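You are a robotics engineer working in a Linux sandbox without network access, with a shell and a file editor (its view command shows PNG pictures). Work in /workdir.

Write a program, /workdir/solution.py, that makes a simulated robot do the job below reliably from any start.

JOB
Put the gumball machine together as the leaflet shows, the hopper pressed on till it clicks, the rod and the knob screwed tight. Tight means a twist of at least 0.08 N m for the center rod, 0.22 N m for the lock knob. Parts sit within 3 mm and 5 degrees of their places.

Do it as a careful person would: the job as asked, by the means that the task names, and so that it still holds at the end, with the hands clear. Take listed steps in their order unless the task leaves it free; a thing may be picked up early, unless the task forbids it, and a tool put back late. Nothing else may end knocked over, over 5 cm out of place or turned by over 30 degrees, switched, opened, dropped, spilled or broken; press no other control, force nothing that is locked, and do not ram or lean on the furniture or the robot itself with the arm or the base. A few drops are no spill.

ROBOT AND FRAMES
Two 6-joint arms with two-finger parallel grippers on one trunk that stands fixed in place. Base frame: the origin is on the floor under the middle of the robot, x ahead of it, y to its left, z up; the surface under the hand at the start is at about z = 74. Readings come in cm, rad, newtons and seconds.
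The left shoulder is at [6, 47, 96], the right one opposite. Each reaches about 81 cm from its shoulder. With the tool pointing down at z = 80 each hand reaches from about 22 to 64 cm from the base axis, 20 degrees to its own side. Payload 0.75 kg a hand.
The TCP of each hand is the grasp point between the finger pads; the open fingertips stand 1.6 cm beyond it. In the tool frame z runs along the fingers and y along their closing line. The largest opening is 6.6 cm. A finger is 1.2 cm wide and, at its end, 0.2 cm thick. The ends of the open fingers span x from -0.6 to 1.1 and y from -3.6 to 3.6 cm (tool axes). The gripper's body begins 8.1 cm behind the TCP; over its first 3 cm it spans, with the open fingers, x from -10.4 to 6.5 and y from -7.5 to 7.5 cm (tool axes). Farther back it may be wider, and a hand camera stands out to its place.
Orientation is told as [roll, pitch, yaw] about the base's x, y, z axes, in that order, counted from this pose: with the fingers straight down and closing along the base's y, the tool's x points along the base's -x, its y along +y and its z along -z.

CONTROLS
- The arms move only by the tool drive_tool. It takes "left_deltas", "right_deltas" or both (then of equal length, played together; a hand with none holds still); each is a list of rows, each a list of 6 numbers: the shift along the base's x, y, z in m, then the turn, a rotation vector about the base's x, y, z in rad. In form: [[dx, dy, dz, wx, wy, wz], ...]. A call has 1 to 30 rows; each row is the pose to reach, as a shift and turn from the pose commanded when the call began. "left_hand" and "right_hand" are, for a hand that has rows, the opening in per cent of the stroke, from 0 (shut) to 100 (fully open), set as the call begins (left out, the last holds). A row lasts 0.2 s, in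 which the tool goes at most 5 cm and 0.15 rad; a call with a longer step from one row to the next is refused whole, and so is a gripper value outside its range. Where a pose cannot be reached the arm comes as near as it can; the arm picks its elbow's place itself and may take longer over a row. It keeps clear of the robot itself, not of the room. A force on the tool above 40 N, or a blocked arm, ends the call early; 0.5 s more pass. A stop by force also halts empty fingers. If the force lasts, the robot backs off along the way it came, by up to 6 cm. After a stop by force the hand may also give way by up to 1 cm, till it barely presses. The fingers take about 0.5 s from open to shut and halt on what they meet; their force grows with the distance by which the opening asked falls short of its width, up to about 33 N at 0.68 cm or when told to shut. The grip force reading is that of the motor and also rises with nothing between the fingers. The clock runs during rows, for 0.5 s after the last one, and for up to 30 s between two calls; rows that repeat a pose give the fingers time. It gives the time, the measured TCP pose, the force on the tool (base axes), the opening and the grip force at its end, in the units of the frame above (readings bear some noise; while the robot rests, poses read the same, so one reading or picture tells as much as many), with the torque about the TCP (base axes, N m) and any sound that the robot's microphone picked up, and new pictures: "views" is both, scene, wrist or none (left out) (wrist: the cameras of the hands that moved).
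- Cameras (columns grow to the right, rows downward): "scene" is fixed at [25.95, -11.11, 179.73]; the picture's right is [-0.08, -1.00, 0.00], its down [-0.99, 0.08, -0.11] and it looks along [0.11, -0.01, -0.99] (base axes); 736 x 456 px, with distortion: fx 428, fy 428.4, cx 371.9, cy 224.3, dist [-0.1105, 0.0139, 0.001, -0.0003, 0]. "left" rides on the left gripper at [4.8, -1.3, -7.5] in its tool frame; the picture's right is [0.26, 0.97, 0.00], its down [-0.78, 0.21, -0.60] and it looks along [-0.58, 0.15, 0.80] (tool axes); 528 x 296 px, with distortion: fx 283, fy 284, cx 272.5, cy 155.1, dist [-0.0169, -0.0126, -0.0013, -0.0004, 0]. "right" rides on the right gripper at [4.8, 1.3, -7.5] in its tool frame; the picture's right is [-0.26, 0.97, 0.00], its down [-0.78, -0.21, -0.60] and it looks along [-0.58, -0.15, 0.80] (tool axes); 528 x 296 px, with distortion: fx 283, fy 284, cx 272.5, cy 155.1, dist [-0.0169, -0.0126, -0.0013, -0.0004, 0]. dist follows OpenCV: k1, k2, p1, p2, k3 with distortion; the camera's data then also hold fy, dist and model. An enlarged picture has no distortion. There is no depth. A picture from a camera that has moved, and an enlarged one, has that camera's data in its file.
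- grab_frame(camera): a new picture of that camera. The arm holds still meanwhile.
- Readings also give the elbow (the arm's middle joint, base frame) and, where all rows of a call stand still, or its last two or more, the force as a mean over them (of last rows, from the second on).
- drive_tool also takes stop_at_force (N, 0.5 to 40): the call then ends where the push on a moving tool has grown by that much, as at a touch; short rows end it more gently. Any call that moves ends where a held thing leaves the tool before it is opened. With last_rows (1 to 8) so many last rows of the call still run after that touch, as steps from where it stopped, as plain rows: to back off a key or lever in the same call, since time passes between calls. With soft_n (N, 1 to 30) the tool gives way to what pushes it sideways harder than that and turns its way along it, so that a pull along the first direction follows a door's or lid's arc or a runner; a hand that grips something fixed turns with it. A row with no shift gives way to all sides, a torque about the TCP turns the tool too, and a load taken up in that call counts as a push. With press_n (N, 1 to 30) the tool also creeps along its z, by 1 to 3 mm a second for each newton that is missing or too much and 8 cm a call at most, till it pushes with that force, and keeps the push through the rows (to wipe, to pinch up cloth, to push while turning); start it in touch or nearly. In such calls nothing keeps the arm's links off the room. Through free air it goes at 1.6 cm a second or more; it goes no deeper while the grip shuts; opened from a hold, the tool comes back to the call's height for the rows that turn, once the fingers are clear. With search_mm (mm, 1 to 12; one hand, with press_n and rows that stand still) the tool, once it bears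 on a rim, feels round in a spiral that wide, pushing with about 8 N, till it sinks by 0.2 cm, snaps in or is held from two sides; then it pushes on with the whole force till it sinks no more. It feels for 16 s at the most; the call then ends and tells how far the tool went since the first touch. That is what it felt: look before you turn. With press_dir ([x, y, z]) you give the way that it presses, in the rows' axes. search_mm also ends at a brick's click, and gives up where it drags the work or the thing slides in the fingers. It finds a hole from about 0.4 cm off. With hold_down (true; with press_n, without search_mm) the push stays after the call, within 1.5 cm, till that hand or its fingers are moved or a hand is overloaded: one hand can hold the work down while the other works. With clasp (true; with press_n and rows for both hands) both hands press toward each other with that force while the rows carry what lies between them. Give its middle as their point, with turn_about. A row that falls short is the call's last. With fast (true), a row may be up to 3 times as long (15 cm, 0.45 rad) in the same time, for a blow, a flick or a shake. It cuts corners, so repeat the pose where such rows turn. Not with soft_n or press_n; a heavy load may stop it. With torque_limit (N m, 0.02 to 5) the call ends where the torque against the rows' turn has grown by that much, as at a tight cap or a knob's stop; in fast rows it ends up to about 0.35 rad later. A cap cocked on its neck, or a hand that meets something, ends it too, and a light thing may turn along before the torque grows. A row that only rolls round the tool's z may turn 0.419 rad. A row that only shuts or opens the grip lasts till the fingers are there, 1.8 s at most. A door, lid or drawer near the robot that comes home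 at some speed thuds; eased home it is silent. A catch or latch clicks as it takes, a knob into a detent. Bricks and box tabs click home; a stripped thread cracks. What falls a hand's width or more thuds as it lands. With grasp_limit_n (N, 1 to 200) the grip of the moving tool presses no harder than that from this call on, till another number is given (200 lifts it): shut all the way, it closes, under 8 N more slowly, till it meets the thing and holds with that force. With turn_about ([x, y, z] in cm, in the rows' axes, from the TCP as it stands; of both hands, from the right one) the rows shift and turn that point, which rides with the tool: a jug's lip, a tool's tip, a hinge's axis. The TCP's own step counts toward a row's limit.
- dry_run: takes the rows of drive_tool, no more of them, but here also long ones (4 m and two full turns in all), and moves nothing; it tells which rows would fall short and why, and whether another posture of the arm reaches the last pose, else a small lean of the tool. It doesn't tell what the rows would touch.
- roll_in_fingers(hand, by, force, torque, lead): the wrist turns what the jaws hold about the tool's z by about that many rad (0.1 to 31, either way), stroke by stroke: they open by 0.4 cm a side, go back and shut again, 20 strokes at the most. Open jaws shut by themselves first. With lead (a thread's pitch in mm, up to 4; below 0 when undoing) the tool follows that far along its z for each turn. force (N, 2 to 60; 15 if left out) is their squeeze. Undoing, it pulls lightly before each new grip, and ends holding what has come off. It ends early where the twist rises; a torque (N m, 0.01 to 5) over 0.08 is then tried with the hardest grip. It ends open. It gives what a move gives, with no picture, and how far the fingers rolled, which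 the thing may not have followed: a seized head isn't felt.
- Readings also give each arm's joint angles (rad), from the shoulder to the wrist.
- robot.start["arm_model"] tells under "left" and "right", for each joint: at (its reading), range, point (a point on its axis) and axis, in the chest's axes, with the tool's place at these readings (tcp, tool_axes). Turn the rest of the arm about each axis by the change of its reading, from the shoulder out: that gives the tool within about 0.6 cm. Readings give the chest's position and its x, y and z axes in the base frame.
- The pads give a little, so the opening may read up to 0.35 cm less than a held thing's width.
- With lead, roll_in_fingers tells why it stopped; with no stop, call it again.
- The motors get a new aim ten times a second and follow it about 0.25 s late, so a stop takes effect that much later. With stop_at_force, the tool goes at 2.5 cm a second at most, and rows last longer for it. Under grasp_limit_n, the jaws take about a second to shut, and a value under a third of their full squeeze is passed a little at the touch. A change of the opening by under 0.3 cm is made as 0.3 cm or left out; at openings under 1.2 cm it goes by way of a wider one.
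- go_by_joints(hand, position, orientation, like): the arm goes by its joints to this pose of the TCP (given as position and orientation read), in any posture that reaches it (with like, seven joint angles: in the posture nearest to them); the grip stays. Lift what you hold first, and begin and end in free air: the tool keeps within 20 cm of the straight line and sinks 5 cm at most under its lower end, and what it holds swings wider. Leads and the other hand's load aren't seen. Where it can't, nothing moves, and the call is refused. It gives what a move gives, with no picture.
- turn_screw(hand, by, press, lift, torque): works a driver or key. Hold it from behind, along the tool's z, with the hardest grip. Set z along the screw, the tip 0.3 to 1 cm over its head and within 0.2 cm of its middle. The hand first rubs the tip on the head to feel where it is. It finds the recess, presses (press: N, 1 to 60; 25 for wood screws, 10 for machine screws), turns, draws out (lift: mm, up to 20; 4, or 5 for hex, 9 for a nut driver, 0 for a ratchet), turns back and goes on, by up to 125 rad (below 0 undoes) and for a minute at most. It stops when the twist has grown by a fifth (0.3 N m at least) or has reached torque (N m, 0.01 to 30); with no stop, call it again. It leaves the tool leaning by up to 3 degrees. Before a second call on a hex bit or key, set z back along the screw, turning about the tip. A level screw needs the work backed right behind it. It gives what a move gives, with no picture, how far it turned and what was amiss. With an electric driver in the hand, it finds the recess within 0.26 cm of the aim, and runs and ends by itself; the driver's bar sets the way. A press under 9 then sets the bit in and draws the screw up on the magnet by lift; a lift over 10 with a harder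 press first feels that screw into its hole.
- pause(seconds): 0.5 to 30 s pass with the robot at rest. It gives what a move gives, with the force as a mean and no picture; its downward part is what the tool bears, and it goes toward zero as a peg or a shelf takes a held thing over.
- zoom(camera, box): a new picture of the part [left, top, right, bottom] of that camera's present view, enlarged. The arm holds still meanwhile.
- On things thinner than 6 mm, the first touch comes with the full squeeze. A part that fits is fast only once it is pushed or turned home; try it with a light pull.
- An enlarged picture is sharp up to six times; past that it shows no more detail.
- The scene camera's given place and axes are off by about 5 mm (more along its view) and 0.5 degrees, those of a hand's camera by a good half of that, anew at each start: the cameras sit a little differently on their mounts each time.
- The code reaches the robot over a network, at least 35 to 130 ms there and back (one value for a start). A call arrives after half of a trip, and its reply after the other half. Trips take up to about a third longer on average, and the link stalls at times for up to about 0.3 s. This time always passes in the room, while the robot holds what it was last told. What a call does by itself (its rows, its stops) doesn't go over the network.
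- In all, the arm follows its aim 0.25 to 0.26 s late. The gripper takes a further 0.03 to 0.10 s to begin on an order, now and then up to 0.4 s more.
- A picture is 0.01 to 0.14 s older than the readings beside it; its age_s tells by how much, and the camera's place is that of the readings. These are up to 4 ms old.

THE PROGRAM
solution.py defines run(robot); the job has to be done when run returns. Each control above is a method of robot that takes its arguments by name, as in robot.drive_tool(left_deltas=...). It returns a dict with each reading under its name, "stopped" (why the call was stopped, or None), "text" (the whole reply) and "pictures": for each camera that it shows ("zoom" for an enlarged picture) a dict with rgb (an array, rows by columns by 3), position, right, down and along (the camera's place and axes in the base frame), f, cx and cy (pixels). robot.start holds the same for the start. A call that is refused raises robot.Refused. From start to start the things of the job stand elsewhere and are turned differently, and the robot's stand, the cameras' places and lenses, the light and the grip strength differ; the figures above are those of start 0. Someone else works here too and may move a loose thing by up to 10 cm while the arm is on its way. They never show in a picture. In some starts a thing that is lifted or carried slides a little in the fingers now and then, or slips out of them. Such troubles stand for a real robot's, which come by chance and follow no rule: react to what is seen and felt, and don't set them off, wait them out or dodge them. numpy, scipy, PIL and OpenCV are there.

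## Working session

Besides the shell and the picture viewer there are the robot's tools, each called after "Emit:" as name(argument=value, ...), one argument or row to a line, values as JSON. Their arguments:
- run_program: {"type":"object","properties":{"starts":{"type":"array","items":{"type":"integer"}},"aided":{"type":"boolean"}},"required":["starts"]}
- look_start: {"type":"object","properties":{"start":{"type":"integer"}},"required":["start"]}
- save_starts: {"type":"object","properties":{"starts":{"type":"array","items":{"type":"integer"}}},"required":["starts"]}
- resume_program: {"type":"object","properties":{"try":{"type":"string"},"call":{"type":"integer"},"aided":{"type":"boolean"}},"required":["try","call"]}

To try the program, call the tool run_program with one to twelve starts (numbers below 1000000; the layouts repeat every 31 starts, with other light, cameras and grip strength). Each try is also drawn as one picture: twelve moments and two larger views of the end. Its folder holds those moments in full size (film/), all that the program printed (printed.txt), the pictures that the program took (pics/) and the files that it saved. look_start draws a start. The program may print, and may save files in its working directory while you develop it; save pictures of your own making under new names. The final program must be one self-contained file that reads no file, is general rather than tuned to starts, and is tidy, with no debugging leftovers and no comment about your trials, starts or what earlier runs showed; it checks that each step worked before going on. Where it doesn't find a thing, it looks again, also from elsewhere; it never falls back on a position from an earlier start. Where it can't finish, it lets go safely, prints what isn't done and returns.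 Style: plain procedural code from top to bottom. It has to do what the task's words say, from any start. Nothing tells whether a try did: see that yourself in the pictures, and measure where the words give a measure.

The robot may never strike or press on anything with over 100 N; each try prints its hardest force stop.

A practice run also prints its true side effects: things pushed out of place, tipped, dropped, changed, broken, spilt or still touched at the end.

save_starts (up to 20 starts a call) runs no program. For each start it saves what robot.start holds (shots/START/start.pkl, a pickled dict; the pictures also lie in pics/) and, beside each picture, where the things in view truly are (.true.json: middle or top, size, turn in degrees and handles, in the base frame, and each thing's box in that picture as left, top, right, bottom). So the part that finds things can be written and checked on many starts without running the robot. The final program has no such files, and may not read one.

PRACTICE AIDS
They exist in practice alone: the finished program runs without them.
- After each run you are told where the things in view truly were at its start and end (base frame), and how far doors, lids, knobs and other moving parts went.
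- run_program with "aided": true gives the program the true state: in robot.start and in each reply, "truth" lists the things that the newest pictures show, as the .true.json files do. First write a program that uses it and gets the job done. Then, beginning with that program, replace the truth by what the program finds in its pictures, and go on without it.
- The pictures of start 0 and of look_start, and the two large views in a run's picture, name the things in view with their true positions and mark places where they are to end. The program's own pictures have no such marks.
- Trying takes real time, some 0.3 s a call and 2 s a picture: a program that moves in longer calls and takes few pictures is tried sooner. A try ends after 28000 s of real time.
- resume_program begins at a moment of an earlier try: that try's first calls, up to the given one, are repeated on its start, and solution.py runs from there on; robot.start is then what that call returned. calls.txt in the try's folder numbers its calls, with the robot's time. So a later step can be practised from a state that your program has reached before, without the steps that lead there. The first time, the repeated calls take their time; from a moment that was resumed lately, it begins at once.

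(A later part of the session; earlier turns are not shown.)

```bash
cd /workdir; ls src dev; wc -l src/*; cat src/f_planning.py
```

```text
dev:
P.json
an3.py
an3b.py
an3c.py
an4.py
an4b.py
an5.py
cal.py
cams.py
cl.py
colstat.py
cp_a.pkl
cp_c.pkl
cp_e.pkl
cp_f.pkl
cp_g.pkl
cp_jlid.pkl
cp_jring.pkl
devrun.py
ds.py
e1.py
e2.py
e3.py
e4.py
e5.py
e6.py
endcheck.py
fd.py
final.sh
final_v1.py
fingfit.py
fingfit2.py
fingfit3.py
gr1.py
kin.py
lg.sh
lib0.py
load.py
look1.py
look2.py
mk.sh
mont.py
ms.py
park2.py
park3.py
park_eval.py
pics.py
plansim.py
planview.py
plot.py
ps.sh
py
q1.py
q2.py
q3.py
q4.py
refit.py
refit2.py
sh.py
shapefit.py
shapes.py
shiftsim.py
shiftsim2.py
spots2.py
spots_eval.py
st1.py
stiff.py
sub.py
t1.py
t2.py
t3.py
tipsim.py
truth.py
vis.py
x1.py
x10.py
x11.py
x12.py
x13.py
x14.py
x15.py
x16.py
x17.py
x18.py
x19.py
x2.py
x20.py
x21.py
x22.py
x23.py
x24.py
x3.py
x4.py
x5.py
x6.py
x7.py
x8.py
x9.py
xfull.py
xlib.py
xlib2.py
xlib3.py
xlib4.py
xpart.py
xsurvey.py
xviews.py

src:
a_geometry.py
b_parts.py
c_pictures.py
d_filter.py
d_finding.py
e_moving.py
f_handling.py
f_planning.py
g_fitting.py
h_screwing.py
i_main.py
   190 src/a_geometry.py
    92 src/b_parts.py
   221 src/c_pictures.py
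   226 src/d_filter.py
   248 src/d_finding.py
   309 src/e_moving.py
   233 src/f_handling.py
   272 src/f_planning.py
   295 src/g_fitting.py
   130 src/h_screwing.py
    65 src/i_main.py
  2281 total
# ---------------------------------------------------------------- making room and bringing things within reach

WORK_REACH = 51.5
MARGIN = 0.6
HAND_OVER = np.array([30.0, 0.0, TABLE_Z])
SPOTS = GRID[::5, ::5].reshape(-1, 3)
NO_LANE = np.zeros((0, 3))
# The rounded boxes about the machine as it grows.
ROD_TOP = 23.3
WITH_BASE, WITH_HOPPER, WITH_GLOBE = (5.2, 5.2, 0, 9.0), (5.2, 5.2, 0, 13.5), (0, 0, 6.0, ROD_TOP)


def footprint(name, place, extra=0.0):
    """Points all over the ground that a part covers at this place."""
    place, (x, y, radius, _) = (place, PLINTH) if name == "base" else body_of(name, place)
    angles = (np.arange(24) + 0.5) * np.pi / 12
    ways = np.column_stack([np.cos(angles), np.sin(angles), np.zeros(24)])
    rim = np.clip(ways * 1.6, -1, 1) * [x, y, 0] + ways * (radius + extra)
    return apply(place, np.vstack([rim, 0.65 * rim[::2], 0.3 * rim[::4]]))


def on_map(layer, points):
    cells = np.clip(np.round((points - GRID[0, 0])[..., :2] / CELL).astype(int), 0, np.array(GRID.shape[:2]) - 1)
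    return layer[cells[..., 0], cells[..., 1]]


def from_shoulder(points, hand="right"):
    return np.linalg.norm(points[..., :2] - SHOULDER[hand][:2], axis=-1)


def room_for(name, hand, grip, place):
    """The points that an arm takes up when it grips a part at this place."""
    return arm_points(hand, place @ grip, hand_points(open_width(name, grip)))


def hindrance(world, things, points, margin=0.0):
    """What it costs to have these points clear: for the things that must be moved first, and for coming near others."""
    gaps = np.array([clearance(world, [], points)] + [gap_to(thing, points) for thing in things]) - margin
    tolls = np.array([np.inf] + [thing[2] for thing in things])
    return tolls[gaps < 0.6].sum() + 0.5 * (3 - gaps[gaps >= 0.6].min(initial=3))


def grip_cost(world, things, name, hand, grip, place, margin=0.0):
    tool = place @ grip
    body = apply(tool, HAND_POINTS)
    if not in_reach(hand, tool, SPAN - margin) or body[:, 2].min() < TABLE_Z + 1.6:
        return np.inf
    risky = (on_map(world["clutter"], body[body[:, 2] < TABLE_Z + 7]).any()
             or any(length(difference(tool, bump) * [1, 1, 0.5, 15, 15, 15]) < 8 for bump in world["bumps"]))
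    return (hindrance(world, things, room_for(name, hand, grip, place), margin) + 3 * lean_of(tool) + 15 * risky
            + 0.2 * abs(joints_for(hand, tool)[5]) + 0.15 * max(length(wrist_of(hand, tool)) - 56, 0))


def grip_choices(world, things, name, place, margin=0.0):
    """The ways to take a part at this place, best first, as (cost, hand, tool pose in the part's frame)."""
    choices = [(grip_cost(world, things, name, hand, grip, place, margin), hand, grip)
               for grip in (low_grips(name, place) if tipped(place) else grips(name)) for hand in HANDS]
    return sorted([choice for choice in choices if choice[0] < np.inf], key=lambda choice: choice[0])


def around(world, name, fixed=()):
    """What the hand has to keep clear of when it goes for a part."""
    return obstacles(world, machine(world) if name in machine(world) else [name], fixed)


def grown_machine(world, name):
    """The room that the machine takes up by the time a part is due, at the site that is meant for it."""
    site = pose(world["shift"]) @ placed(world, "base")
    bodies = [BODIES["base"]] + [WITH_HOPPER] * (name not in LOWER_PARTS) + [WITH_GLOBE] * (name in UPPER_PARTS)
    return [(site, body, np.inf) for body in bodies]


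def plan_fitting(world, name, choices):
    """The cost of the best of these grips with which the right hand can fit a part, that grip, and the part's seat."""
    _, spot, count, _ = SEATS[name]
    site, best = grown_machine(world, name)[0][0], (np.inf, None, None)
    top = ROD_TOP + 1 if name in UPPER_PARTS else spot[2] + 5
    for cost, hand, grip in choices:
        straight = grip[2, 2] < -0.999 or name not in ("cup", "mechanism", "globe")
        across = name not in LENGTHS or grip_width(name, grip) in (LENGTHS["cup"], GRIPS["mechanism"][1])
        if hand == "right" and across and straight and stands_up(grip) and cost < best[0]:
            for yaw in np.arange(count) * 2 * np.pi / count:
                tool = raised(site @ pose(spot, yaw=yaw) @ grip, top - spot[2])
                total = cost + 0.4 * abs(wrap(hand_yaw(tool) - 0.4)) + 0.1 * max(length(wrist_of(hand, tool)) - 57, 0)
                if total < best[0] and in_reach(hand, tool, SPAN + 1.5):
                    best = (total, grip, pose(spot, yaw=yaw))
    return best


def effort(world, name, place, passes):
    """Roughly what it will cost to fit a part from this place, given the cost of having each hand pass it on."""
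    things = obstacles(world, machine(world) + [name]) + grown_machine(world, name)
    choices = grip_choices(world, things, name, place, MARGIN)
    onward = [cost + passes[hand] for cost, hand, grip in choices if stands_up(grip) or turns_over(grip, place)]
    return min([plan_fitting(world, name, choices)[0]] + onward)


def plan_place(world, name, choices, lane, fixed):
    """The cost, hand, grip and place for setting a part down off the lane, where it is handy for fitting."""
    things, size = obstacles(world, [name], fixed) + grown_machine(world, "cup"), BODIES[name][1] + BODIES[name][2]
    low = lane[lane[:, 2] < TABLE_Z + BODIES[name][3] + 1]
    spots = SPOTS[on_map(world["area"], SPOTS) > min(size, 4.5) - 0.7]
    spots = spots[np.linalg.norm(spots[:, None, :2] - low[:, :2], axis=2).min(1, initial=99) > 1.2 * size + 1.2]
    later = (3 * ramp(from_shoulder(spots), 55, 62) + 6 * ramp(from_shoulder(spots), 66, 74) * (not len(lane))
             + 1.5 * ramp(np.linalg.norm(spots - things[-1][0][:3, 3], axis=1), 19, 11))
    if name not in LOWER_PARTS:
        later += ramp(np.linalg.norm(spots - HAND_OVER, axis=1), 14, 6)
    guesses = later + sum(np.where(sideways_gap(thing, spots) < size + 1.2, thing[2], 0) for thing in things)
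    plans, kinds, now = [], [], placed(world, name)
    for cost, hand, grip in choices:
        kinds.append((hand, round(grip[2, 0], 2), grip_width(name, grip)))
        rest = rest_with(name, grip, now)
        release = inverse(raised(rest, TABLE_Z)) @ eased(raised(rest @ grip, TABLE_Z))
        for swing in (0, 0.5, -0.5, 1.2, -1.2)[:(kinds.count(kinds[-1]) == 1) * (5 if tipped(now) else 3)]:
            ahead = pose(yaw=swing - hand_yaw(rest @ grip)) @ rest
            able = [in_reach(hand, pose([SHOULDER[hand][0] + far, SHOULDER[hand][1], TABLE_Z]) @ ahead @ release)
                    for far in range(130)]
            reach = np.array(able)[from_shoulder(spots, hand).astype(int)]
            for k in [k for k in np.argsort(guesses) if reach[k] and guesses[k] < np.inf][:120:3]:
                place = pose(spots[k], yaw=heading(hand, spots[k])) @ ahead
                there = (grip_cost(world, things, name, hand, release, place)
                         + hindrance(world, things, footprint(name, place, 0.6)))
                plans.append((cost + there + later[k] + 15 * tilt_of(rest), hand, grip, place))
    best, judged = (np.inf, None, None, None), []
    passes = {"left": 6, "right": 4}
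    if not (len(lane) or fixed):
        passes = {"left": 40, "right": 30 if "right" in [kind[0] for kind in kinds] else 4}
    for plan in sorted(plans, key=lambda plan: plan[0]):
        if plan[0] >= best[0] or len(judged) >= (100 if tipped(now) else 25):
            break
        if all(length((plan[3] - other) * [0, 0, 5, 1]) > 2 for other in judged):
            judged.append(plan[3])
            best = min(best, (plan[0] + effort(world, name, plan[3], passes), *plan[1:]), key=lambda plan: plan[0])
    return best


def make_room(world, points, lane, fixed):
    """Moves one loose part out of the room that these points take up. Tells whether any was in the way."""
    for name in loose(world):
        if name not in fixed and gap_to(body_of(name, placed(world, name)), points) < 0.6:
            relay(world, name, np.vstack([points, lane]), fixed)
            return True
    return False


def relay(world, name, lane=NO_LANE, fixed=()):
    """Moves a part to a handier place off the lane, after those that hinder this, or notes that it is stuck."""
    for _ in range(6):
        choices = grip_choices(world, around(world, name, fixed), name, placed(world, name))
        cost, hand, grip, place = plan_place(world, name, choices, lane, fixed)
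        if cost == np.inf:
            break
        print("   relay", name, round(cost, 1), hand, place[:2, 3], round(np.degrees(tilt_of(grip @ pose(rot=DOWN)))))  # DBG
        room = [room_for(name, hand, grip, end) for end in (placed(world, name), place)] + [footprint(name, place, 0.6)]
        if not make_room(world, np.vstack(room), lane, (*fixed, name)):
            pick(world, name, hand, grip)
            put_down(world, hand, raised(place, placed(world, "table")[2, 3] - TABLE_Z))
            review(world)
            world["stuck"].clear()
            return
    print("   stuck", name)  # DBG
    world["stuck"].add(name)


def fetch(world, name):
    """Gets a part into the right hand, with a grip that suits its seat."""
    for _ in range(6):
        choices = grip_choices(world, around(world, name), name, placed(world, name))
        cost, grip, world["seats"][name] = plan_fitting(world, name, choices)
        if grip is None or cost > choices[0][0] + 7 and name not in world["stuck"]:
            relay(world, name)
        elif not make_room(world, room_for(name, "right", grip, placed(world, name)), NO_LANE, (name,)):
            print("   fetch", name, round(cost, 1), round(np.degrees(tilt_of(grip @ pose(rot=DOWN)))))  # DBG
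            pick(world, name, "right", grip)
            return
    world["stuck"].clear()
    raise astray(world, name, "can't be brought within reach")


def plan_site(world):
    """The shift of the base after which the right hand can work upright over it and all parts can be reached."""
    base = placed(world, "base")
    sites = SPOTS[from_shoulder(SPOTS) < WORK_REACH - 0.7]
    ground = 0.8 * footprint("base", pose(rot=base[:3, :3]))
    shifts = sites[on_map(world["area"], sites[:, None] + ground).min(1) > 0] - base[:3, 3]
    if from_shoulder(base[:3, 3]) < WORK_REACH:
        shifts = np.vstack([np.zeros(3), shifts[np.linalg.norm(shifts, axis=1) > 2]])
    sites, lengths = base[:3, 3] + shifts, np.linalg.norm(shifts, axis=1)
    costs = (2 * (lengths > 0) + 0.1 * lengths + 0.2 * np.abs(from_shoulder(sites) - 48)
             + 8 * ramp(np.linalg.norm(sites - HAND_OVER, axis=1), 17, 8))
    for name in loose(world) + ["stand"]:
        place = placed(world, name)
        way = footprint(name, place) - np.linspace(0.1, 1, 10)[:, None, None, None] * shifts[:, None]
        gaps = gap_to((base, PLINTH), way).min(0)
        toll = 100 if name in ("stand", "rod", *world["stuck"]) else TOLLS[name]
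        costs += np.where((gaps < 1.2) & (lengths > 0), toll, 0) + 0.5 * ramp(gaps, 4, 1)
        if name != "stand":
            choices = [choice for margin in (MARGIN, 0) for choice in
                       grip_choices(world, obstacles(world, ["base", name]), name, place, margin)][:40]
            body = WITH_BASE if name in LOWER_PARTS else WITH_HOPPER
            now = grip_choices(world, around(world, name), name, place)
            least = np.full(len(shifts), now[0][0] + 8 if now and name != "rod" else 50.0)
            for cost, hand, grip in choices:
                gaps = gap_to((base, body), room_for(name, hand, grip, place) - shifts[:, None])
                tight = 5 * (not in_reach(hand, place @ grip, SPAN - MARGIN)) + 5 * ramp(gaps, 2, 1)
                least = np.where(gaps > 1, np.minimum(least, cost + tight + 4 * (hand == "left")), least)
            costs += least
    return shifts[costs.argmin()]


def plan_slide(world, shift):
    """The hand and the grip that can slide the base farthest along this shift, and the places on the way."""
    base, things, best = placed(world, "base"), around(world, "base"), (np.inf,)
    for _, hand, grip in grip_choices(world, things, "base", base):
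        way = [pose(share * shift) @ base for share in np.linspace(0, 1, 11)]
        costs = np.maximum.accumulate([grip_cost(world, things, "base", hand, grip, place) for place in way])
        for tenths in range(1, 11):
            best = min(best, (costs[tenths] - 0.7 * tenths, hand, grip, way[:tenths + 1]), key=lambda plan: plan[0])
    if best[0] == np.inf:
        raise Trouble("no hand can slide the base")
    return best[1:]


def slide_base(world, hand, grip, shift):
    grasp(world, "base", hand, grip)
    start = placed(world, hand)
    goal = pose(shift) @ start
    glide(world, hand, [goal], pace=1.0, free=False)
    glide(world, hand, [pose(difference(goal, placed(world, hand))[:3] * [1, 1, 0]) @ goal], pace=0.7, free=False)
    glide(world, hand, [placed(world, hand)], free=False)
    set_fingers(world, hand, open_width("base", grip))
    world["local"]["base"] = pose(difference(placed(world, hand), start)[:3] * [1, 1, 0]) @ world["local"]["base"]
    glide(world, hand, [raised(placed(world, hand), 6)], pace=1.5)
    find(world, ["base"])


def bring_base(world):
    """Slides the base, which is too heavy to lift, to the site for the work."""
    for _ in range(12):
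        world["shift"] = shift = plan_site(world)
        if not shift.any():
            return
        places = [pose(share * shift) @ placed(world, "base") for share in np.linspace(0.1, 1, 10)]
        lane = np.vstack([footprint("base", place, 0.6) for place in places])
        if not (make_room(world, lane, NO_LANE, ("rod",)) or keep_in_reach(world, WITH_BASE, lane)):
            hand, grip, way = plan_slide(world, shift)
            if not make_room(world, np.vstack([room_for("base", hand, grip, place) for place in way]), lane, ()):
                print("   slide", hand, shift, len(way), round(np.degrees(tilt_of(grip @ pose(rot=DOWN)))))  # DBG
                slide_base(world, hand, grip, (way[-1] - way[0])[:3, 3])
    raise Trouble("the base can't be brought within reach")


def keep_in_reach(world, body, lane=NO_LANE):
    """Moves one part that the machine would put out of reach if it had this size. Tells whether there was any."""
    for name in loose(world):
        things = obstacles(world, machine(world) + [name]) + [(grown_machine(world, name)[0][0], body, np.inf)]
        if (name not in LOWER_PARTS or body[3] <= 9) and name not in ("rod", *world["stuck"]):
            if not grip_choices(world, things, name, placed(world, name), MARGIN):
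                relay(world, name, lane)
                return True
    return False


def prepare(world, name):
    """Sees to it that the machine, grown by this part, will leave the later ones within reach."""
    if name == "cup" or name in LOWER_PARTS and from_shoulder(placed(world, "base")[:3, 3]) > WORK_REACH + 1.5:
        bring_base(world)
    for _ in range(6 * (name in ("hopper", "rod"))):
        if not keep_in_reach(world, WITH_HOPPER if name == "hopper" else WITH_GLOBE):
            break
```

```bash
cd /workdir; cat src/i_main.py; cat dev/ps.sh; cat dev/plansim.py; cat dev/load.py
```

```text
# ---------------------------------------------------------------- the job

def install(world, name):
    """Does one step of the leaflet, or what is left of it."""
    if name in loose(world) or not revisit(world, name):
        prepare(world, name)
        fetch(world, name)
        world["idle twists"], world["twists"] = [], [0.0] * 3
        mark(world, name + "_held")  # DBG
        insert(world, name)
        mark(world, name + "_in")  # DBG
        if name not in ("hopper", *THREADS):
            draw_back(world, "right", name)
        if not inspect(world, name):
            raise Trouble(f"the {name} doesn't sit in its place")
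    if name in ("wheel", "plate"):
        turn_home(world, name)
    if name in ("hopper", "wheel", "plate", "lid", "knob") and not latched(world):
        press_home(world, "lid" if name == "knob" else name)
    if name in THREADS:
        screw_down(world, name)
    draw_back(world, "right", name)
    if name == "knob" and not latched(world):
        raise Trouble("the hopper has come loose")


def clear_hands(world):
    """Sets down what a hand still holds and takes the hands up and away."""
    for hand in HANDS:
        if hand in world["held"]:
            put_back(world, hand)
        elif opening(world, hand) < FULL_OPENING - 1:
            set_fingers(world, hand, opening(world, hand) + 0.8)
        park(world, hand)


def assemble(world, todo):
    while todo:
        try:
            mark(world, todo[0])  # DBG
            clear_hands(world)
            review(world)
            install(world, todo[0])
            todo.pop(0)
            world["mishaps"] = 0
        except Trouble as trouble:
            world["mishaps"] += 1
            if world["mishaps"] > 5:
                raise
            print(f"{todo[0]}: {trouble}; trying again")
            for hand in HANDS:
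                loosen(world, hand + " joints", 0.25 * world["mishaps"] * JOINT_ERRORS)


def run(robot):
    world, todo = new_world(robot), list(SEATS)
    try:
        survey(world)
        assemble(world, todo)
        print("The gumball machine is put together.")
    except (Trouble, robot.Refused) as trouble:
        print(f"Stopped: {trouble}. Not done: {', '.join(todo)}.")
    for _ in range(3):
        with suppress(Trouble, robot.Refused):
            clear_hands(world)
#!/bin/bash
cd /workdir; export OMP_NUM_THREADS=1 OPENBLAS_NUM_THREADS=1
dev/py dev/plansim.py "range($1,$2,2)" > /tmp/o0 2>&1 & dev/py dev/plansim.py "range($1+1,$2,2)" > /tmp/o1 2>&1; wait; cat /tmp/o0 /tmp/o1 | sort -n
from load import *
import load,builtins
REL={'hopper':(-24,6,10,45,67),'lid':(-27,-13,-26,-3,70),'cup':(-29,5,-8,43,68),'mechanism':(-29,4,8,42,67),'ring':(-30,-4,-15,36,70),'knob':(-30,9,-5,33,69),'plate':(-28,10,8,43,70),'wheel':(-31,8,-6,42,73),'base':(-22,0,1,22,64),'globe':(-11,6,-23,-11,63)}
import os; SEED=int(os.environ.get("SEED",0))
def layout(s):
    w=world_of(s%31)
    if s<31: return w
    rg=np.random.default_rng(s); rod=placed(w,'rod')[:3,3]
    for n in REL: del w['local'][n]
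    for n in ['base','globe','hopper','lid','ring','wheel','plate','cup','mechanism','knob']:
        for k in range(2000):
            a,b,c,d,f=REL[n]; T=pose([rod[0]+rg.uniform(a,b),rod[1]+rg.uniform(c,d),74],yaw=rg.uniform(0,6.3)); F=footprint(n,T)
            if min(from_shoulder(T[:3,3],h) for h in HANDS)<f and F[:,0].min()>max(rod[0]-35,21) and F[:,0].max()<rod[0]+11.5 and min(sideways_gap(t,F).min() for t in obstacles(w))>2: break
        set_frame(w,n,'table',pose(-74*UP)@T,np.zeros(6))
    return w
def sim(s,verbose=False):
    w=layout(s); log=[]; rod=placed(w,'rod')[:3,3]
    mark_out(w,~((GRID[...,1]<rod[1]-32)&(GRID[...,0]<rod[0]-9))&~((GRID[...,1]<rod[1]-28)&(GRID[...,0]>rod[0]-5)))
    load.print=builtins.print if verbose else lambda *a:None
    def pick_(w,name,hand,grip):
        view_pose(w,hand,name,yaw_of(placed(w,name)@grip@pose(rot=DOWN)))
        w['held'][hand]=name; w['g']=(hand[0],round(np.degrees(tilt_of(grip@pose(rot=DOWN)))))
    def put_(w,hand,place):
        n=w['held'].pop(hand); set_frame(w,n,'table',pose(-74*UP)@place,np.zeros(6)); log.append('%s>%s%d'%(n[:2],*w['g']))
    def slide_(w,hand,grip,shift):
        w['local']['base']=pose(shift)@w['local']['base']; log.append('S%s%.0f/%d'%(hand[0],length(shift),np.degrees(tilt_of(grip@pose(rot=DOWN)))))
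    load.pick=pick_; load.put_down=put_; load.slide_base=slide_; load.review=lambda w:None
    rg=np.random.default_rng(s+SEED); last={}
    def jitter():
        c=rg.normal(size=2)*.3
        for n in BODIES:
            if w['parent'][n]=='table':
                d=np.r_[c+rg.normal(size=2)*.12,0]; w['local'][n]=pose(d-last.get(n,0))@w['local'][n]; last[n]=d
    try:
        for name in SEATS:
            jitter()
            prepare(w,name); fetch(w,name); w['held'].clear()
            if w['g'][1]: log.append('%s~%d'%(name[:2],w['g'][1]))
            S=seat_pose(w,name); host=SEATS[name][0]
            w['read']['right']=pose(S[:3,3]+5*UP,DOWN); yy=[yaw_of(watch_pose(w,S[:3,3]+UP*SEATS[name][3],y)@pose(rot=DOWN)) for y in (FROM_SIDE,FROM_FRONT)]
            if name in ('cup','knob'): log.append('(%d)'%np.degrees(yy[1]-yy[0]))
            set_frame(w,name,host,inverse(placed(w,host))@S,np.zeros(6))
    except Trouble as t: log.append('TROUBLE %s: %s'%(name,t))
    return log,w
if __name__=='__main__':
    for s in eval(sys.argv[1]):
        t=time.time(); log,w=sim(s,len(sys.argv)>2); builtins.print(s,' '.join(log),placed(w,'base')[:2,3].round(),'%ds'%(time.time()-t),flush=True)
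import glob,sys,pickle,json,time
sys.path.insert(0,'/workdir/dev')
for f in sorted(glob.glob('/workdir/src/*.py')): exec(compile(open(f).read(),f,'exec'),globals())
from mont import mont
from truth import truth
np.set_printoptions(precision=2,suppress=True,linewidth=200)
def draw(view,shape,place,others,im=None,col=(0,255,0)):
    im=view['rgb'].copy() if im is None else im
    S=edge_samples(view,shape,place,others)
    for u,v in pixels(view,S['points']): im[int(round(v)),int(round(u))]=col
    return im
def drawall(world,view,names):
    view['pose']=placed(world,eye_of(view['camera'])); im=view['rgb'].copy()
    for n in names:
        sh=finger_mesh(opening(world,n),True) if n in HANDS else MESHES[n]; T=placed(world,n)
        draw(view,sh,T,in_the_way(world,view,[n],sh,T),im)
    return im
class _R: pass
def world_of(s):
    r=_R(); r.start=pickle.load(open(f'/workdir/shots/{s}/start.pkl','rb')); w=new_world(r); tr=truth(s)
    for n,x in tr.items(): set_frame(w,n,'table',pose([x['centre'][0],x['centre'][1],x['foot_top_z'][0]-74],yaw=np.radians(x['yaw']-90*(n=='rod'))),[.3,.3,0,0,0,.03])
    x=tr['rod']; set_frame(w,'stand','table',pose([x['centre'][0],x['centre'][1],0]),[.3,.3,0,0,0,.03]); w['back']=x['centre'][0]+11
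    return w
def run_dir(r): return glob.glob(f'/workdir/runs/{r}*')[0]
def load_run(r): return pickle.load(open(run_dir(r)+'/log.pkl','rb'))
def obs_view(o):
    v=o['view']; P=v['pose']
    return make_view(dict(rgb=v['rgb'] if 'rgb' in v else cv2.imdecode(v['jpg'],1),f=v['f'],cx=v['centre'][0],cy=v['centre'][1],position=P[:3,3],right=P[:3,0],down=P[:3,1],along=P[:3,2]),v['camera'])
def obs_things(o):
    n=o['name']; sh=finger_mesh(o['width'][n],False) if n in HANDS else MESHES[n]
    oth=[] if n in HANDS else [(MESHES[k],T) for k,T in o['frames'].items() if k in MESHES and k!=n]+[(finger_mesh(o['width'][h],True),o['frames'][h]) for h in HANDS]
    T=o['before']; A=T if o['fit'] is None else twist(o['fit']['step'],apply(T,sh['middle']))@T
    return sh,T,A,oth
def show(r,idx,cols=3,scale=1,gamma=.8,raw=False,prior=False):
    O=load_run(r)['obs'] if isinstance(r,str) else r; ims=[]
    for i in idx:
        o=O[i]; v=obs_view(o); sh,T,A,oth=obs_things(o); im=(255*(v['rgb']/255)**gamma).astype(np.uint8)
        if prior: draw(v,sh,T,oth,im,(255,0,255))
        if not raw: draw(v,sh,A,oth,im)
        cv2.putText(im,'%d %s %s %s'%(i,v['camera'],o['name'],'' if o['fit'] is None else '%.2f'%o['fit']['merit']),(2,12),0,.45,(255,255,0))
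        ims.append(cv2.resize(im,(528,int(im.shape[0]*528/im.shape[1])),interpolation=cv2.INTER_AREA) if im.shape[1]>528 else im)
    mont(ims,'/tmp/a.png',cols,scale)
```

```bash
cd /workdir; cat src/b_parts.py; cat src/f_handling.py
```

```text
# ---------------------------------------------------------------- the parts (origin in the middle of the foot)

def base_mesh():
    out, inner, slot, floor, rail = 5.2, 4.62, 2.29, 4.19, 4.73
    walls = [(slot, -out), (out, -out), (out, out), (-out, out), (-out, -out), (-slot, -out), (-slot, -inner),
             (-inner, -inner), (-inner, inner), (inner, inner), (inner, -inner), (slot, -inner)]
    return mesh(loft([oblong(6.4, 6.4, 0.05, 0.15), oblong(6.4, 6.4, 0.92, 0.15), oblong(6.21, 6.21, 1.11, 0.1)], RED),
                block(-out, out, -out, out, 1.11, floor, RED), prism(walls, floor, 9.0, RED),
                block(-slot, slot, -out, -inner, floor, 4.48, RED),
                block(2.75, 2.98, -1.41, 3.0, floor, rail, RED), block(-2.98, -2.75, -1.41, 3.0, floor, rail, RED),
                block(-2.05, 2.05, -2.05, -1.82, floor, rail, RED), block(-2.05, 2.05, 3.29, 3.51, floor, rail, RED),
                block(-1.5, 1.5, -5.75, -out, 1.4, 3.85, STEEL))


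def cup_mesh():
    return mesh(loft([oblong(2.5, 2.39, 0, 0.18), oblong(2.5, 2.39, 3.76, 0.18), oblong(2.28, 2.17, 3.76, 0.05),
                      oblong(2.28, 2.17, 0.2, 0.05)], BLACK))


def mechanism_mesh():
    half = [(2.8, -0.74), (2.8, -0.39), (2.17, -0.39), (2.17, 0.39), (2.75, 0.39), (2.75, 1.53)]
    return mesh(prism(half + [(-x, y) for x, y in half[::-1]], 0, 4.5, STEEL),
                block(-1.67, 1.67, -2.04, -1.28, 1.47, 2.06, GOLD), block(-1.28, 1.28, -0.7, -0.48, 4.4, 4.51, BLACK))


def hopper_mesh():
    return mesh(block(-5.2, 5.2, -5.2, 5.2, 0.55, 1.08, RED),
                lathe([(3.64, 1.08), (3.9, 1.08), (3.9, 2.68), (3.64, 2.95)], RED, True),
                lathe([(0.48, 1.08), (0.48, 3.35)], RED, sides=16), lathe([(0.3, 3.35), (0.3, 4.9)], STEEL, sides=16))


def wheel_mesh():
    return mesh(lathe([(3.04, 0), (3.4, 0), (3.4, 0.87), (3.04, 0.87)], WHITE, True),
                lathe([(0.55, 0), (1.05, 0), (1.05, 2.48), (0.55, 2.48)], WHITE, True, 24),
                *[moved(block(1.0, 3.06, -0.2, 0.2, 0, 0.87, WHITE), pose(yaw=k * np.pi / 3)) for k in range(6)])


def plate_mesh():
    angles = np.linspace(0.04, 1.01, 6)
    blade = [(r * np.cos(a), r * np.sin(a)) for r, arc in ((3.4, angles), (1.5, angles[::-1])) for a in arc]
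    return mesh(lathe([(1.22, 0), (1.7, 0), (1.7, 1.58), (1.22, 1.58)], BLUE, True, 32),
                *[moved(prism(blade, 0, 0.34, BLUE), pose(yaw=k * 2 * np.pi / 3)) for k in range(3)])


def rod_mesh():
    return mesh(lathe([(0.8, 0), (0.8, 7.0)], STEEL, sides=6), lathe([(0.285, 7.0), (0.285, 11.0)], STEEL, sides=16))


def stand_mesh():
    return mesh(loft([oblong(2.6, 2.6, 0, 0.08), oblong(2.6, 2.6, 2.5, 0.08), oblong(1.04, 1.04, 2.5, 0.01),
                      oblong(1.04, 1.04, 0.4, 0.01)], BLACK))


def globe_mesh():
    ball = [(5.95 * np.cos(a), 4.8 + 5.29 * np.sin(a)) for a in np.linspace(-0.74, 0.83, 12)]
    foot, neck = [(4.03, 1.1), (4.03, 0), (4.33, 0), (4.33, 1.1)], [(3.94, 8.75), (3.94, 9.6), (3.6, 9.6), (3.6, 8.75)]
    return mesh(lathe(foot + ball + neck, GLASS, sides=48))


def ring_mesh():
    return mesh(lathe([(4.0, 0), (4.4, 0), (4.4, 1.2), (3.35, 1.2), (3.35, 0.78), (4.0, 0.78)], BLACK, True, 48))


def lid_mesh():
    return mesh(lathe([(0.4, 0), (4.85, 0), (4.85, 0.64), (4.38, 1.16), (1.6, 1.85), (1.6, 3.1), (0.4, 3.1)],
                      RED, True, 48))


def knob_mesh():
    return mesh(lathe([(0.4, 0.8), (0.4, 0), (1.38, 0), (1.38, 1.5), (1.19, 1.81), (0.65, 2.1)], GOLD, sides=24))


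def finger_mesh(opening, whole):
    """Both fingers in the tool's frame: their wedges alone, or whole."""
    sections = [(-3.3, -2.24, 1.46, 0.5, 2.33), (1.5, -0.5, 0.5, 0.0, 0.16)]
    if whole:
        sections = [(-6.2, -3.3, 2.7, 0.8, 2.9), (-5.2, -3.0, 2.8, 0.7, 2.9), (-4.0, -2.55, 2.2, 0.58, 2.6)] + sections
    spans = lambda side, near, far: sorted((side * (opening / 2 + near), side * (opening / 2 + far)))
    return mesh(*[loft([rectangle(TIP_X + x0, TIP_X + x1, *spans(side, near, far), z)
                        for z, x0, x1, near, far in sections], FINGER) for side in (1, -1)])


TIP_X = 0.35
UPPER_ARM = mesh(block(-3, 9, -3.8, 3.8, -8, 33, FINGER))
FOREARM = mesh(block(-3, 3, -3.8, 3.8, -3, 33, FINGER))
PALM = mesh(block(-10, 7, -7, 7, -23, -7, FINGER))
HOPPER_PLUG = mesh(block(-4.5, 4.5, -2.5, 2.5, 0, 0.55, RED))
MESHES = {"base": base_mesh(), "cup": cup_mesh(), "mechanism": mechanism_mesh(), "hopper": hopper_mesh(),
          "wheel": wheel_mesh(), "plate": plate_mesh(), "rod": rod_mesh(), "globe": globe_mesh(), "ring": ring_mesh(),
          "lid": lid_mesh(), "knob": knob_mesh(), "stand": stand_mesh()}


# ---------------------------------------------------------------- picking up and putting down

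# For each part: the height of the fingertips, the width between them, and for a part that is taken by its wall
# the wall's distance from the middle.
GRIPS = {"base": (6.2, 0.58, 4.91), "cup": (2.3, 4.8, 0), "mechanism": (3.3, 2.27, 0), "hopper": (1.8, 0.96, 0),
         "wheel": (1.2, 2.14, 0), "plate": (0.6, 3.4, 0), "rod": (4.6, 1.39, 0), "globe": (8.95, 0.3, 3.77),
         "ring": (0.35, 1.08, 3.86), "lid": (2.0, 3.17, 0), "knob": (0.35, 2.72, 0)}
LENGTHS = {"cup": 5.0, "mechanism": 5.5}
GRIP_STEPS = {"base": 4, "cup": 4, "mechanism": 4, "rod": 6}
TIP = np.array([0.1, 0, 1.5])


def grips(name):
    """The poses, in a part's frame, in which a tool can hold it."""
    height, _, wall = GRIPS[name]
    count = GRIP_STEPS.get(name, 24)
    for lean in (0, 0.17, 0.33, 0.48, 0.62, 0.75, 0.82, 0.89):
        for yaw in np.arange(count) * 2 * np.pi / count:
            for side in ((0, 2.35, -2.35) if name == "cup" else (wall, -wall) if wall else (0,)):
                spot = turn([0, 0, yaw]) @ [0.8 * lean, side, height + 0.6 * lean]
                rot = leaning(yaw, lean)
                if name == "mechanism":
                    spot[1] = 0.96 if lengthwise(rot) else 0.39
                if name != "base" or spot[1] > -1:
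                    yield pose(spot - rot @ TIP, rot)


def low_grips(name, place):
    """The poses, in a part's frame, in which a tool can hold it when it lies tipped over at this place."""
    way, count = (place[:, 0], GRIP_STEPS.get(name, 8)) if place[2, 2] < -0.9 else (place[:, 2], 2)
    for yaw in np.arctan2(way[1], way[0]) + np.arange(count) * 2 * np.pi / count:
        for lean in (-0.64, -0.48, -0.32, -0.16, 0, 0.17, 0.33, 0.48, 0.65, 0.82):
            rot = leaning(yaw, lean)
            spot = apply(place, TIPPINGS[name][0]) + 0.6 * rot[:, 2]
            yield inverse(place) @ pose(np.maximum(spot, [-np.inf, -np.inf, TABLE_Z + 0.55]) - rot @ TIP, rot)


def rest_with(name, grip, place):
    """How a grip can set down a part that it takes from this place: upright, turned onto its side, or as it lay."""
    if stands_up(grip):
        return pose()
    over = turn(-np.pi / 2 * turns_over(grip, place) * (place @ grip)[:3, 1])
    return resting(name, turn_vector(over @ place[:3, :3]))


def eased(tool):
    """The tool, turned back a little about its tips if the hand would come too near the table."""
    lacking = TABLE_Z + 1.7 - apply(tool, HAND_POINTS)[:, 2].min()
    return tool @ twist(np.array([0, 0, 0, 0, np.clip(lacking / 10, 0, 0.17) * (tool[2, 0] < 0), 0]), TIP)


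def turns_over(grip, place):
    return place[2, 2] < -0.9 and (place @ grip)[2, 0] > 0.55


def stands_up(grip):
    return grip[2, 2] < -0.58 and grip[2, 0] < 0.72


def lengthwise(grip):
    return abs(grip[0, 1]) > 0.7


def grip_width(name, grip):
    if name == "cup" and abs(inverse(grip)[1, 3]) > 1:
        return 0.21
    return LENGTHS[name] if name in LENGTHS and lengthwise(grip) else GRIPS[name][1]


def open_width(name, grip):
    return min(grip_width(name, grip) + (3.2 if name == "rod" else 2.1), FULL_OPENING)


def look_at(world, hand, name, extra=1.0, share=0.85):
    """Tells whether a hand's camera sees a part with this share of the merit that leaves no doubt."""
    return observe(world, snap(world, hand, outline(world, name, extra)), name, share * SURE_MERIT[name])


def expect(world, hand, name, extra=1.0, share=0.85):
    if not look_at(world, hand, name, extra, share):
        raise astray(world, name, "isn't where it was")


def square_up_cup(world, hand):
    """The cup is only a little longer than wide. Sees from near by which way it lies; tells if that is as thought."""
    view, thought = snap(world, hand, outline(world, "cup", 0.5)), world["local"]["cup"]
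    merits = []
    for local in (thought, thought @ pose(yaw=np.pi / 2)):
        set_frame(world, "cup", world["parent"]["cup"], local, [0.2, 0.2, 0.03, 0.003, 0.003, 0.03])
        fit = measure(world, view, "cup")
        merits.append(fit["merit"] if fit else 0)
    print("   cup merits", merits)  # DBG
    if merits[0] + 0.02 > merits[1]:
        world["local"]["cup"] = thought
    return merits[0] + 0.02 > merits[1]


def grasp(world, name, hand, grip):
    """Looks at a part on the way down to it, and shuts the fingers on it with this grip."""
    width, lying = grip_width(name, grip), tipped(placed(world, name))
    over = lambda height: pose(height * (UP if lying else placed(world, name)[:3, 2])) @ placed(world, name) @ grip
    above = top_of(name, placed(world, name)) - apply(over(0), TIP)[2] + 1.7
    park(world, HANDS[hand == "left"])
    yaw = hand_yaw(over(0)) + (0, 0, 0.7, -0.7)[world["mishaps"] % 4]
    travel(world, hand, view_pose(world, hand, name, yaw), width=FULL_OPENING, grasp_limit_n=200)
    loosen(world, name, [0.3, 0.3, 0, 0.02 * lying, 0.02 * lying, 0.03])
    expect(world, hand, name, extra=3.0)
    expect(world, hand, name, share=1.0)
    if name == "cup" and not lying and not square_up_cup(world, hand):
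        raise Trouble("the cup lies the other way round")
    travel(world, hand, over(above))
    expect(world, hand, name)
    set_fingers(world, hand, open_width(name, grip), 2)
    settle(world, hand, over(above), TIP, 0.25, 2)
    glide(world, hand, [over(0.3)], pace=1.0)
    expect(world, hand, name, share=0.7)
    settle(world, hand, over(0), TIP, 0.08, 8, 0.7)
    print("   pick miss", (difference(placed(world, hand), placed(world, name) @ grip) * [10, 10, 10, 57, 57, 57]).round(1))  # DBG
    set_fingers(world, hand, 0, 6, grasp_limit_n=200)
    print("   width", name, opening(world, hand))  # DBG
    if not max(width - 0.45, 0.5 * width) < opening(world, hand) < width + 0.35:
        raise astray(world, name, "didn't come between the fingers")


def pick(world, name, hand, grip):
    """Takes a part with this grip, lifts it a little and looks how it sits in the fingers."""
    grasp(world, name, hand, grip)
    if name in loose(world):
        world["taken from"] = placed(world, name)
    take_along(world, hand, name, grip)
    goal = raised(placed(world, hand), 4)
    glide(world, hand, [goal], pace=1.5)
    if placed(world, hand)[2, 3] < goal[2, 3] - 1.3:
        glide(world, hand, [goal])
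    if not observe_held(world, hand, snap(world, hand, outline(world, name, 1.5))):
        raise Trouble(f"the {name} doesn't show in the fingers")


def observe_held(world, hand, view):
    """Learns from a hand's own picture how it holds its part. That has slid if it fits clearly better elsewhere."""
    name, doubt = world["held"][hand], world["doubt"].copy()
    near = measure(world, view, name)
    loosen_grip(world, hand, 4)
    far = measure(world, view, name)
    if not (near and far and far["count"] > max(60, 0.8 * near["count"])
            and far["merit"] > near["merit"] * (near["surprise"] < 40) + (0.1 if name == "globe" else 0.07)):
        world["doubt"] = doubt
    else: print("   SLID", name, view["camera"], round(near["merit"], 2), round(far["merit"], 2), (far["step"] * [10, 10, 10, 57, 57, 57]).round(1))  # DBG
    return observe(world, view, name)


def take_along(world, hand, name, grip):
    """Hangs a part on the hand whose fingers have just shut on it and drawn it to their middle."""
    local = inverse(placed(world, hand)) @ placed(world, name)
    local[1, 3] -= apply(local @ grip, TIP)[1]
    set_frame(world, name, hand, local, np.zeros(6))
    world["held"][hand], world["width"] = name, opening(world, hand)
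    loosen_grip(world, hand, 1.5)


def loosen_grip(world, hand, scale):
    """Allows for the held part having slid or swung between the fingers."""
    name = world["held"][hand]
    local, carry = world["local"][name], np.eye(6)
    carry[:3, 3:] = np.cross(np.eye(3), local[:3, 3] - TIP).T
    spread = scale * np.array([0.13, 0.06, 0.13, 0.06 if GRIPS[name][2] else 0.025, 0.05, 0.04])
    spread[3:] *= 0.25 if name == "knob" else 1
    spread[2] *= 2.5 if name == "rod" else 1
    change = np.kron(np.eye(2), local[:3, :3].T) @ carry * spread
    world["doubt"][SLOT[name], SLOT[name]] += change @ change.T


def let_go(world, hand, parent, spread):
    name = world["held"].pop(hand)
    hang(world, name, parent)
    loosen(world, name, spread)
    set_fingers(world, hand, opening(world, hand) + 1.1, 4)


def tool_for(world, hand, place):
    """The tool's pose that has the held part at this place."""
    return place @ inverse(world["local"][world["held"][hand]])


def over_stand(world, place):
    return not tipped(place) and length((place - placed(world, "stand"))[:2, 3]) < 2


def feel_into_stand(world, hand, tool):
    """Lowers the rod gently into its stand, trying beside the first aim where it meets the rim."""
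    for x, y in ((0, 0), (0.3, 0), (-0.3, 0), (0, 0.3), (0, -0.3)):
        settle(world, hand, pose([x, y, 2.5]) @ tool, world["local"]["rod"][:3, 3], 0.08)
        glide(world, hand, [pose([x, y, 1.3]) @ tool], pace=0.2, free=False)
        print("   feel", x, y, difference(placed(world, hand), tool)[:3], tr("rod"), world["reply"]["right_ft_force"])  # DBG
        if placed(world, hand)[2, 3] < tool[2, 3] + 1.75:
            break
    glide(world, hand, [pose([x, y, 0.1]) @ tool], pace=0.3, free=False)


def put_down(world, hand, place):
    name = world["held"][hand]
    travel(world, hand, tool_for(world, hand, raised(place, 3)), grasp_limit_n=200)
    loosen_grip(world, hand, 0.5)
    observe_held(world, hand, snap(world, hand, outline(world, name, 1.5)))
    tool = eased(tool_for(world, hand, place))
    if over_stand(world, place):
        feel_into_stand(world, hand, tool)
    else:
        settle(world, hand, raised(tool, 0.3), TIP, 0.3, 2)
        glide(world, hand, [raised(tool, -0.25)], pace=0.3, free=False)
    let_go(world, hand, "table", np.zeros(6))
    step = difference(placed(world, name), place)
    place = inverse(placed(world, "table")) @ twist(step * [1, 1, 0, 0, 0, 1], place[:3, 3]) @ place
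    set_frame(world, name, "table", place, [0.3, 0.3, 0, 0, 0, 0.06])
    draw_back(world, hand, name)


def put_back(world, hand):
    """Sets the held part down where it was taken from, or a little aside if it lay close to something."""
    name, place, things = world["held"][hand], world["taken from"], obstacles(world)
    glide(world, hand, [raised(placed(world, hand), 1 + SEATS[name][3])], pace=1.0)
    shifts = np.mgrid[-1.2:1.2:5j, -1.2:1.2:5j, 0:1].reshape(3, -1).T * (not over_stand(world, place))
    room = lambda shift: min(clearance(world, things, footprint(name, place) + shift), 1.5) - 0.1 * length(shift)
    put_down(world, hand, pose(max(shifts, key=room)) @ place)


def draw_back(world, hand, name):
    """Takes a hand straight up until its fingertips are over a part."""
    rise = top_of(name, placed(world, name)) + 2 - apply(placed(world, hand), TIP)[2]
    if rise > 1:
        glide(world, hand, [raised(placed(world, hand), rise)], pace=1.2)
```

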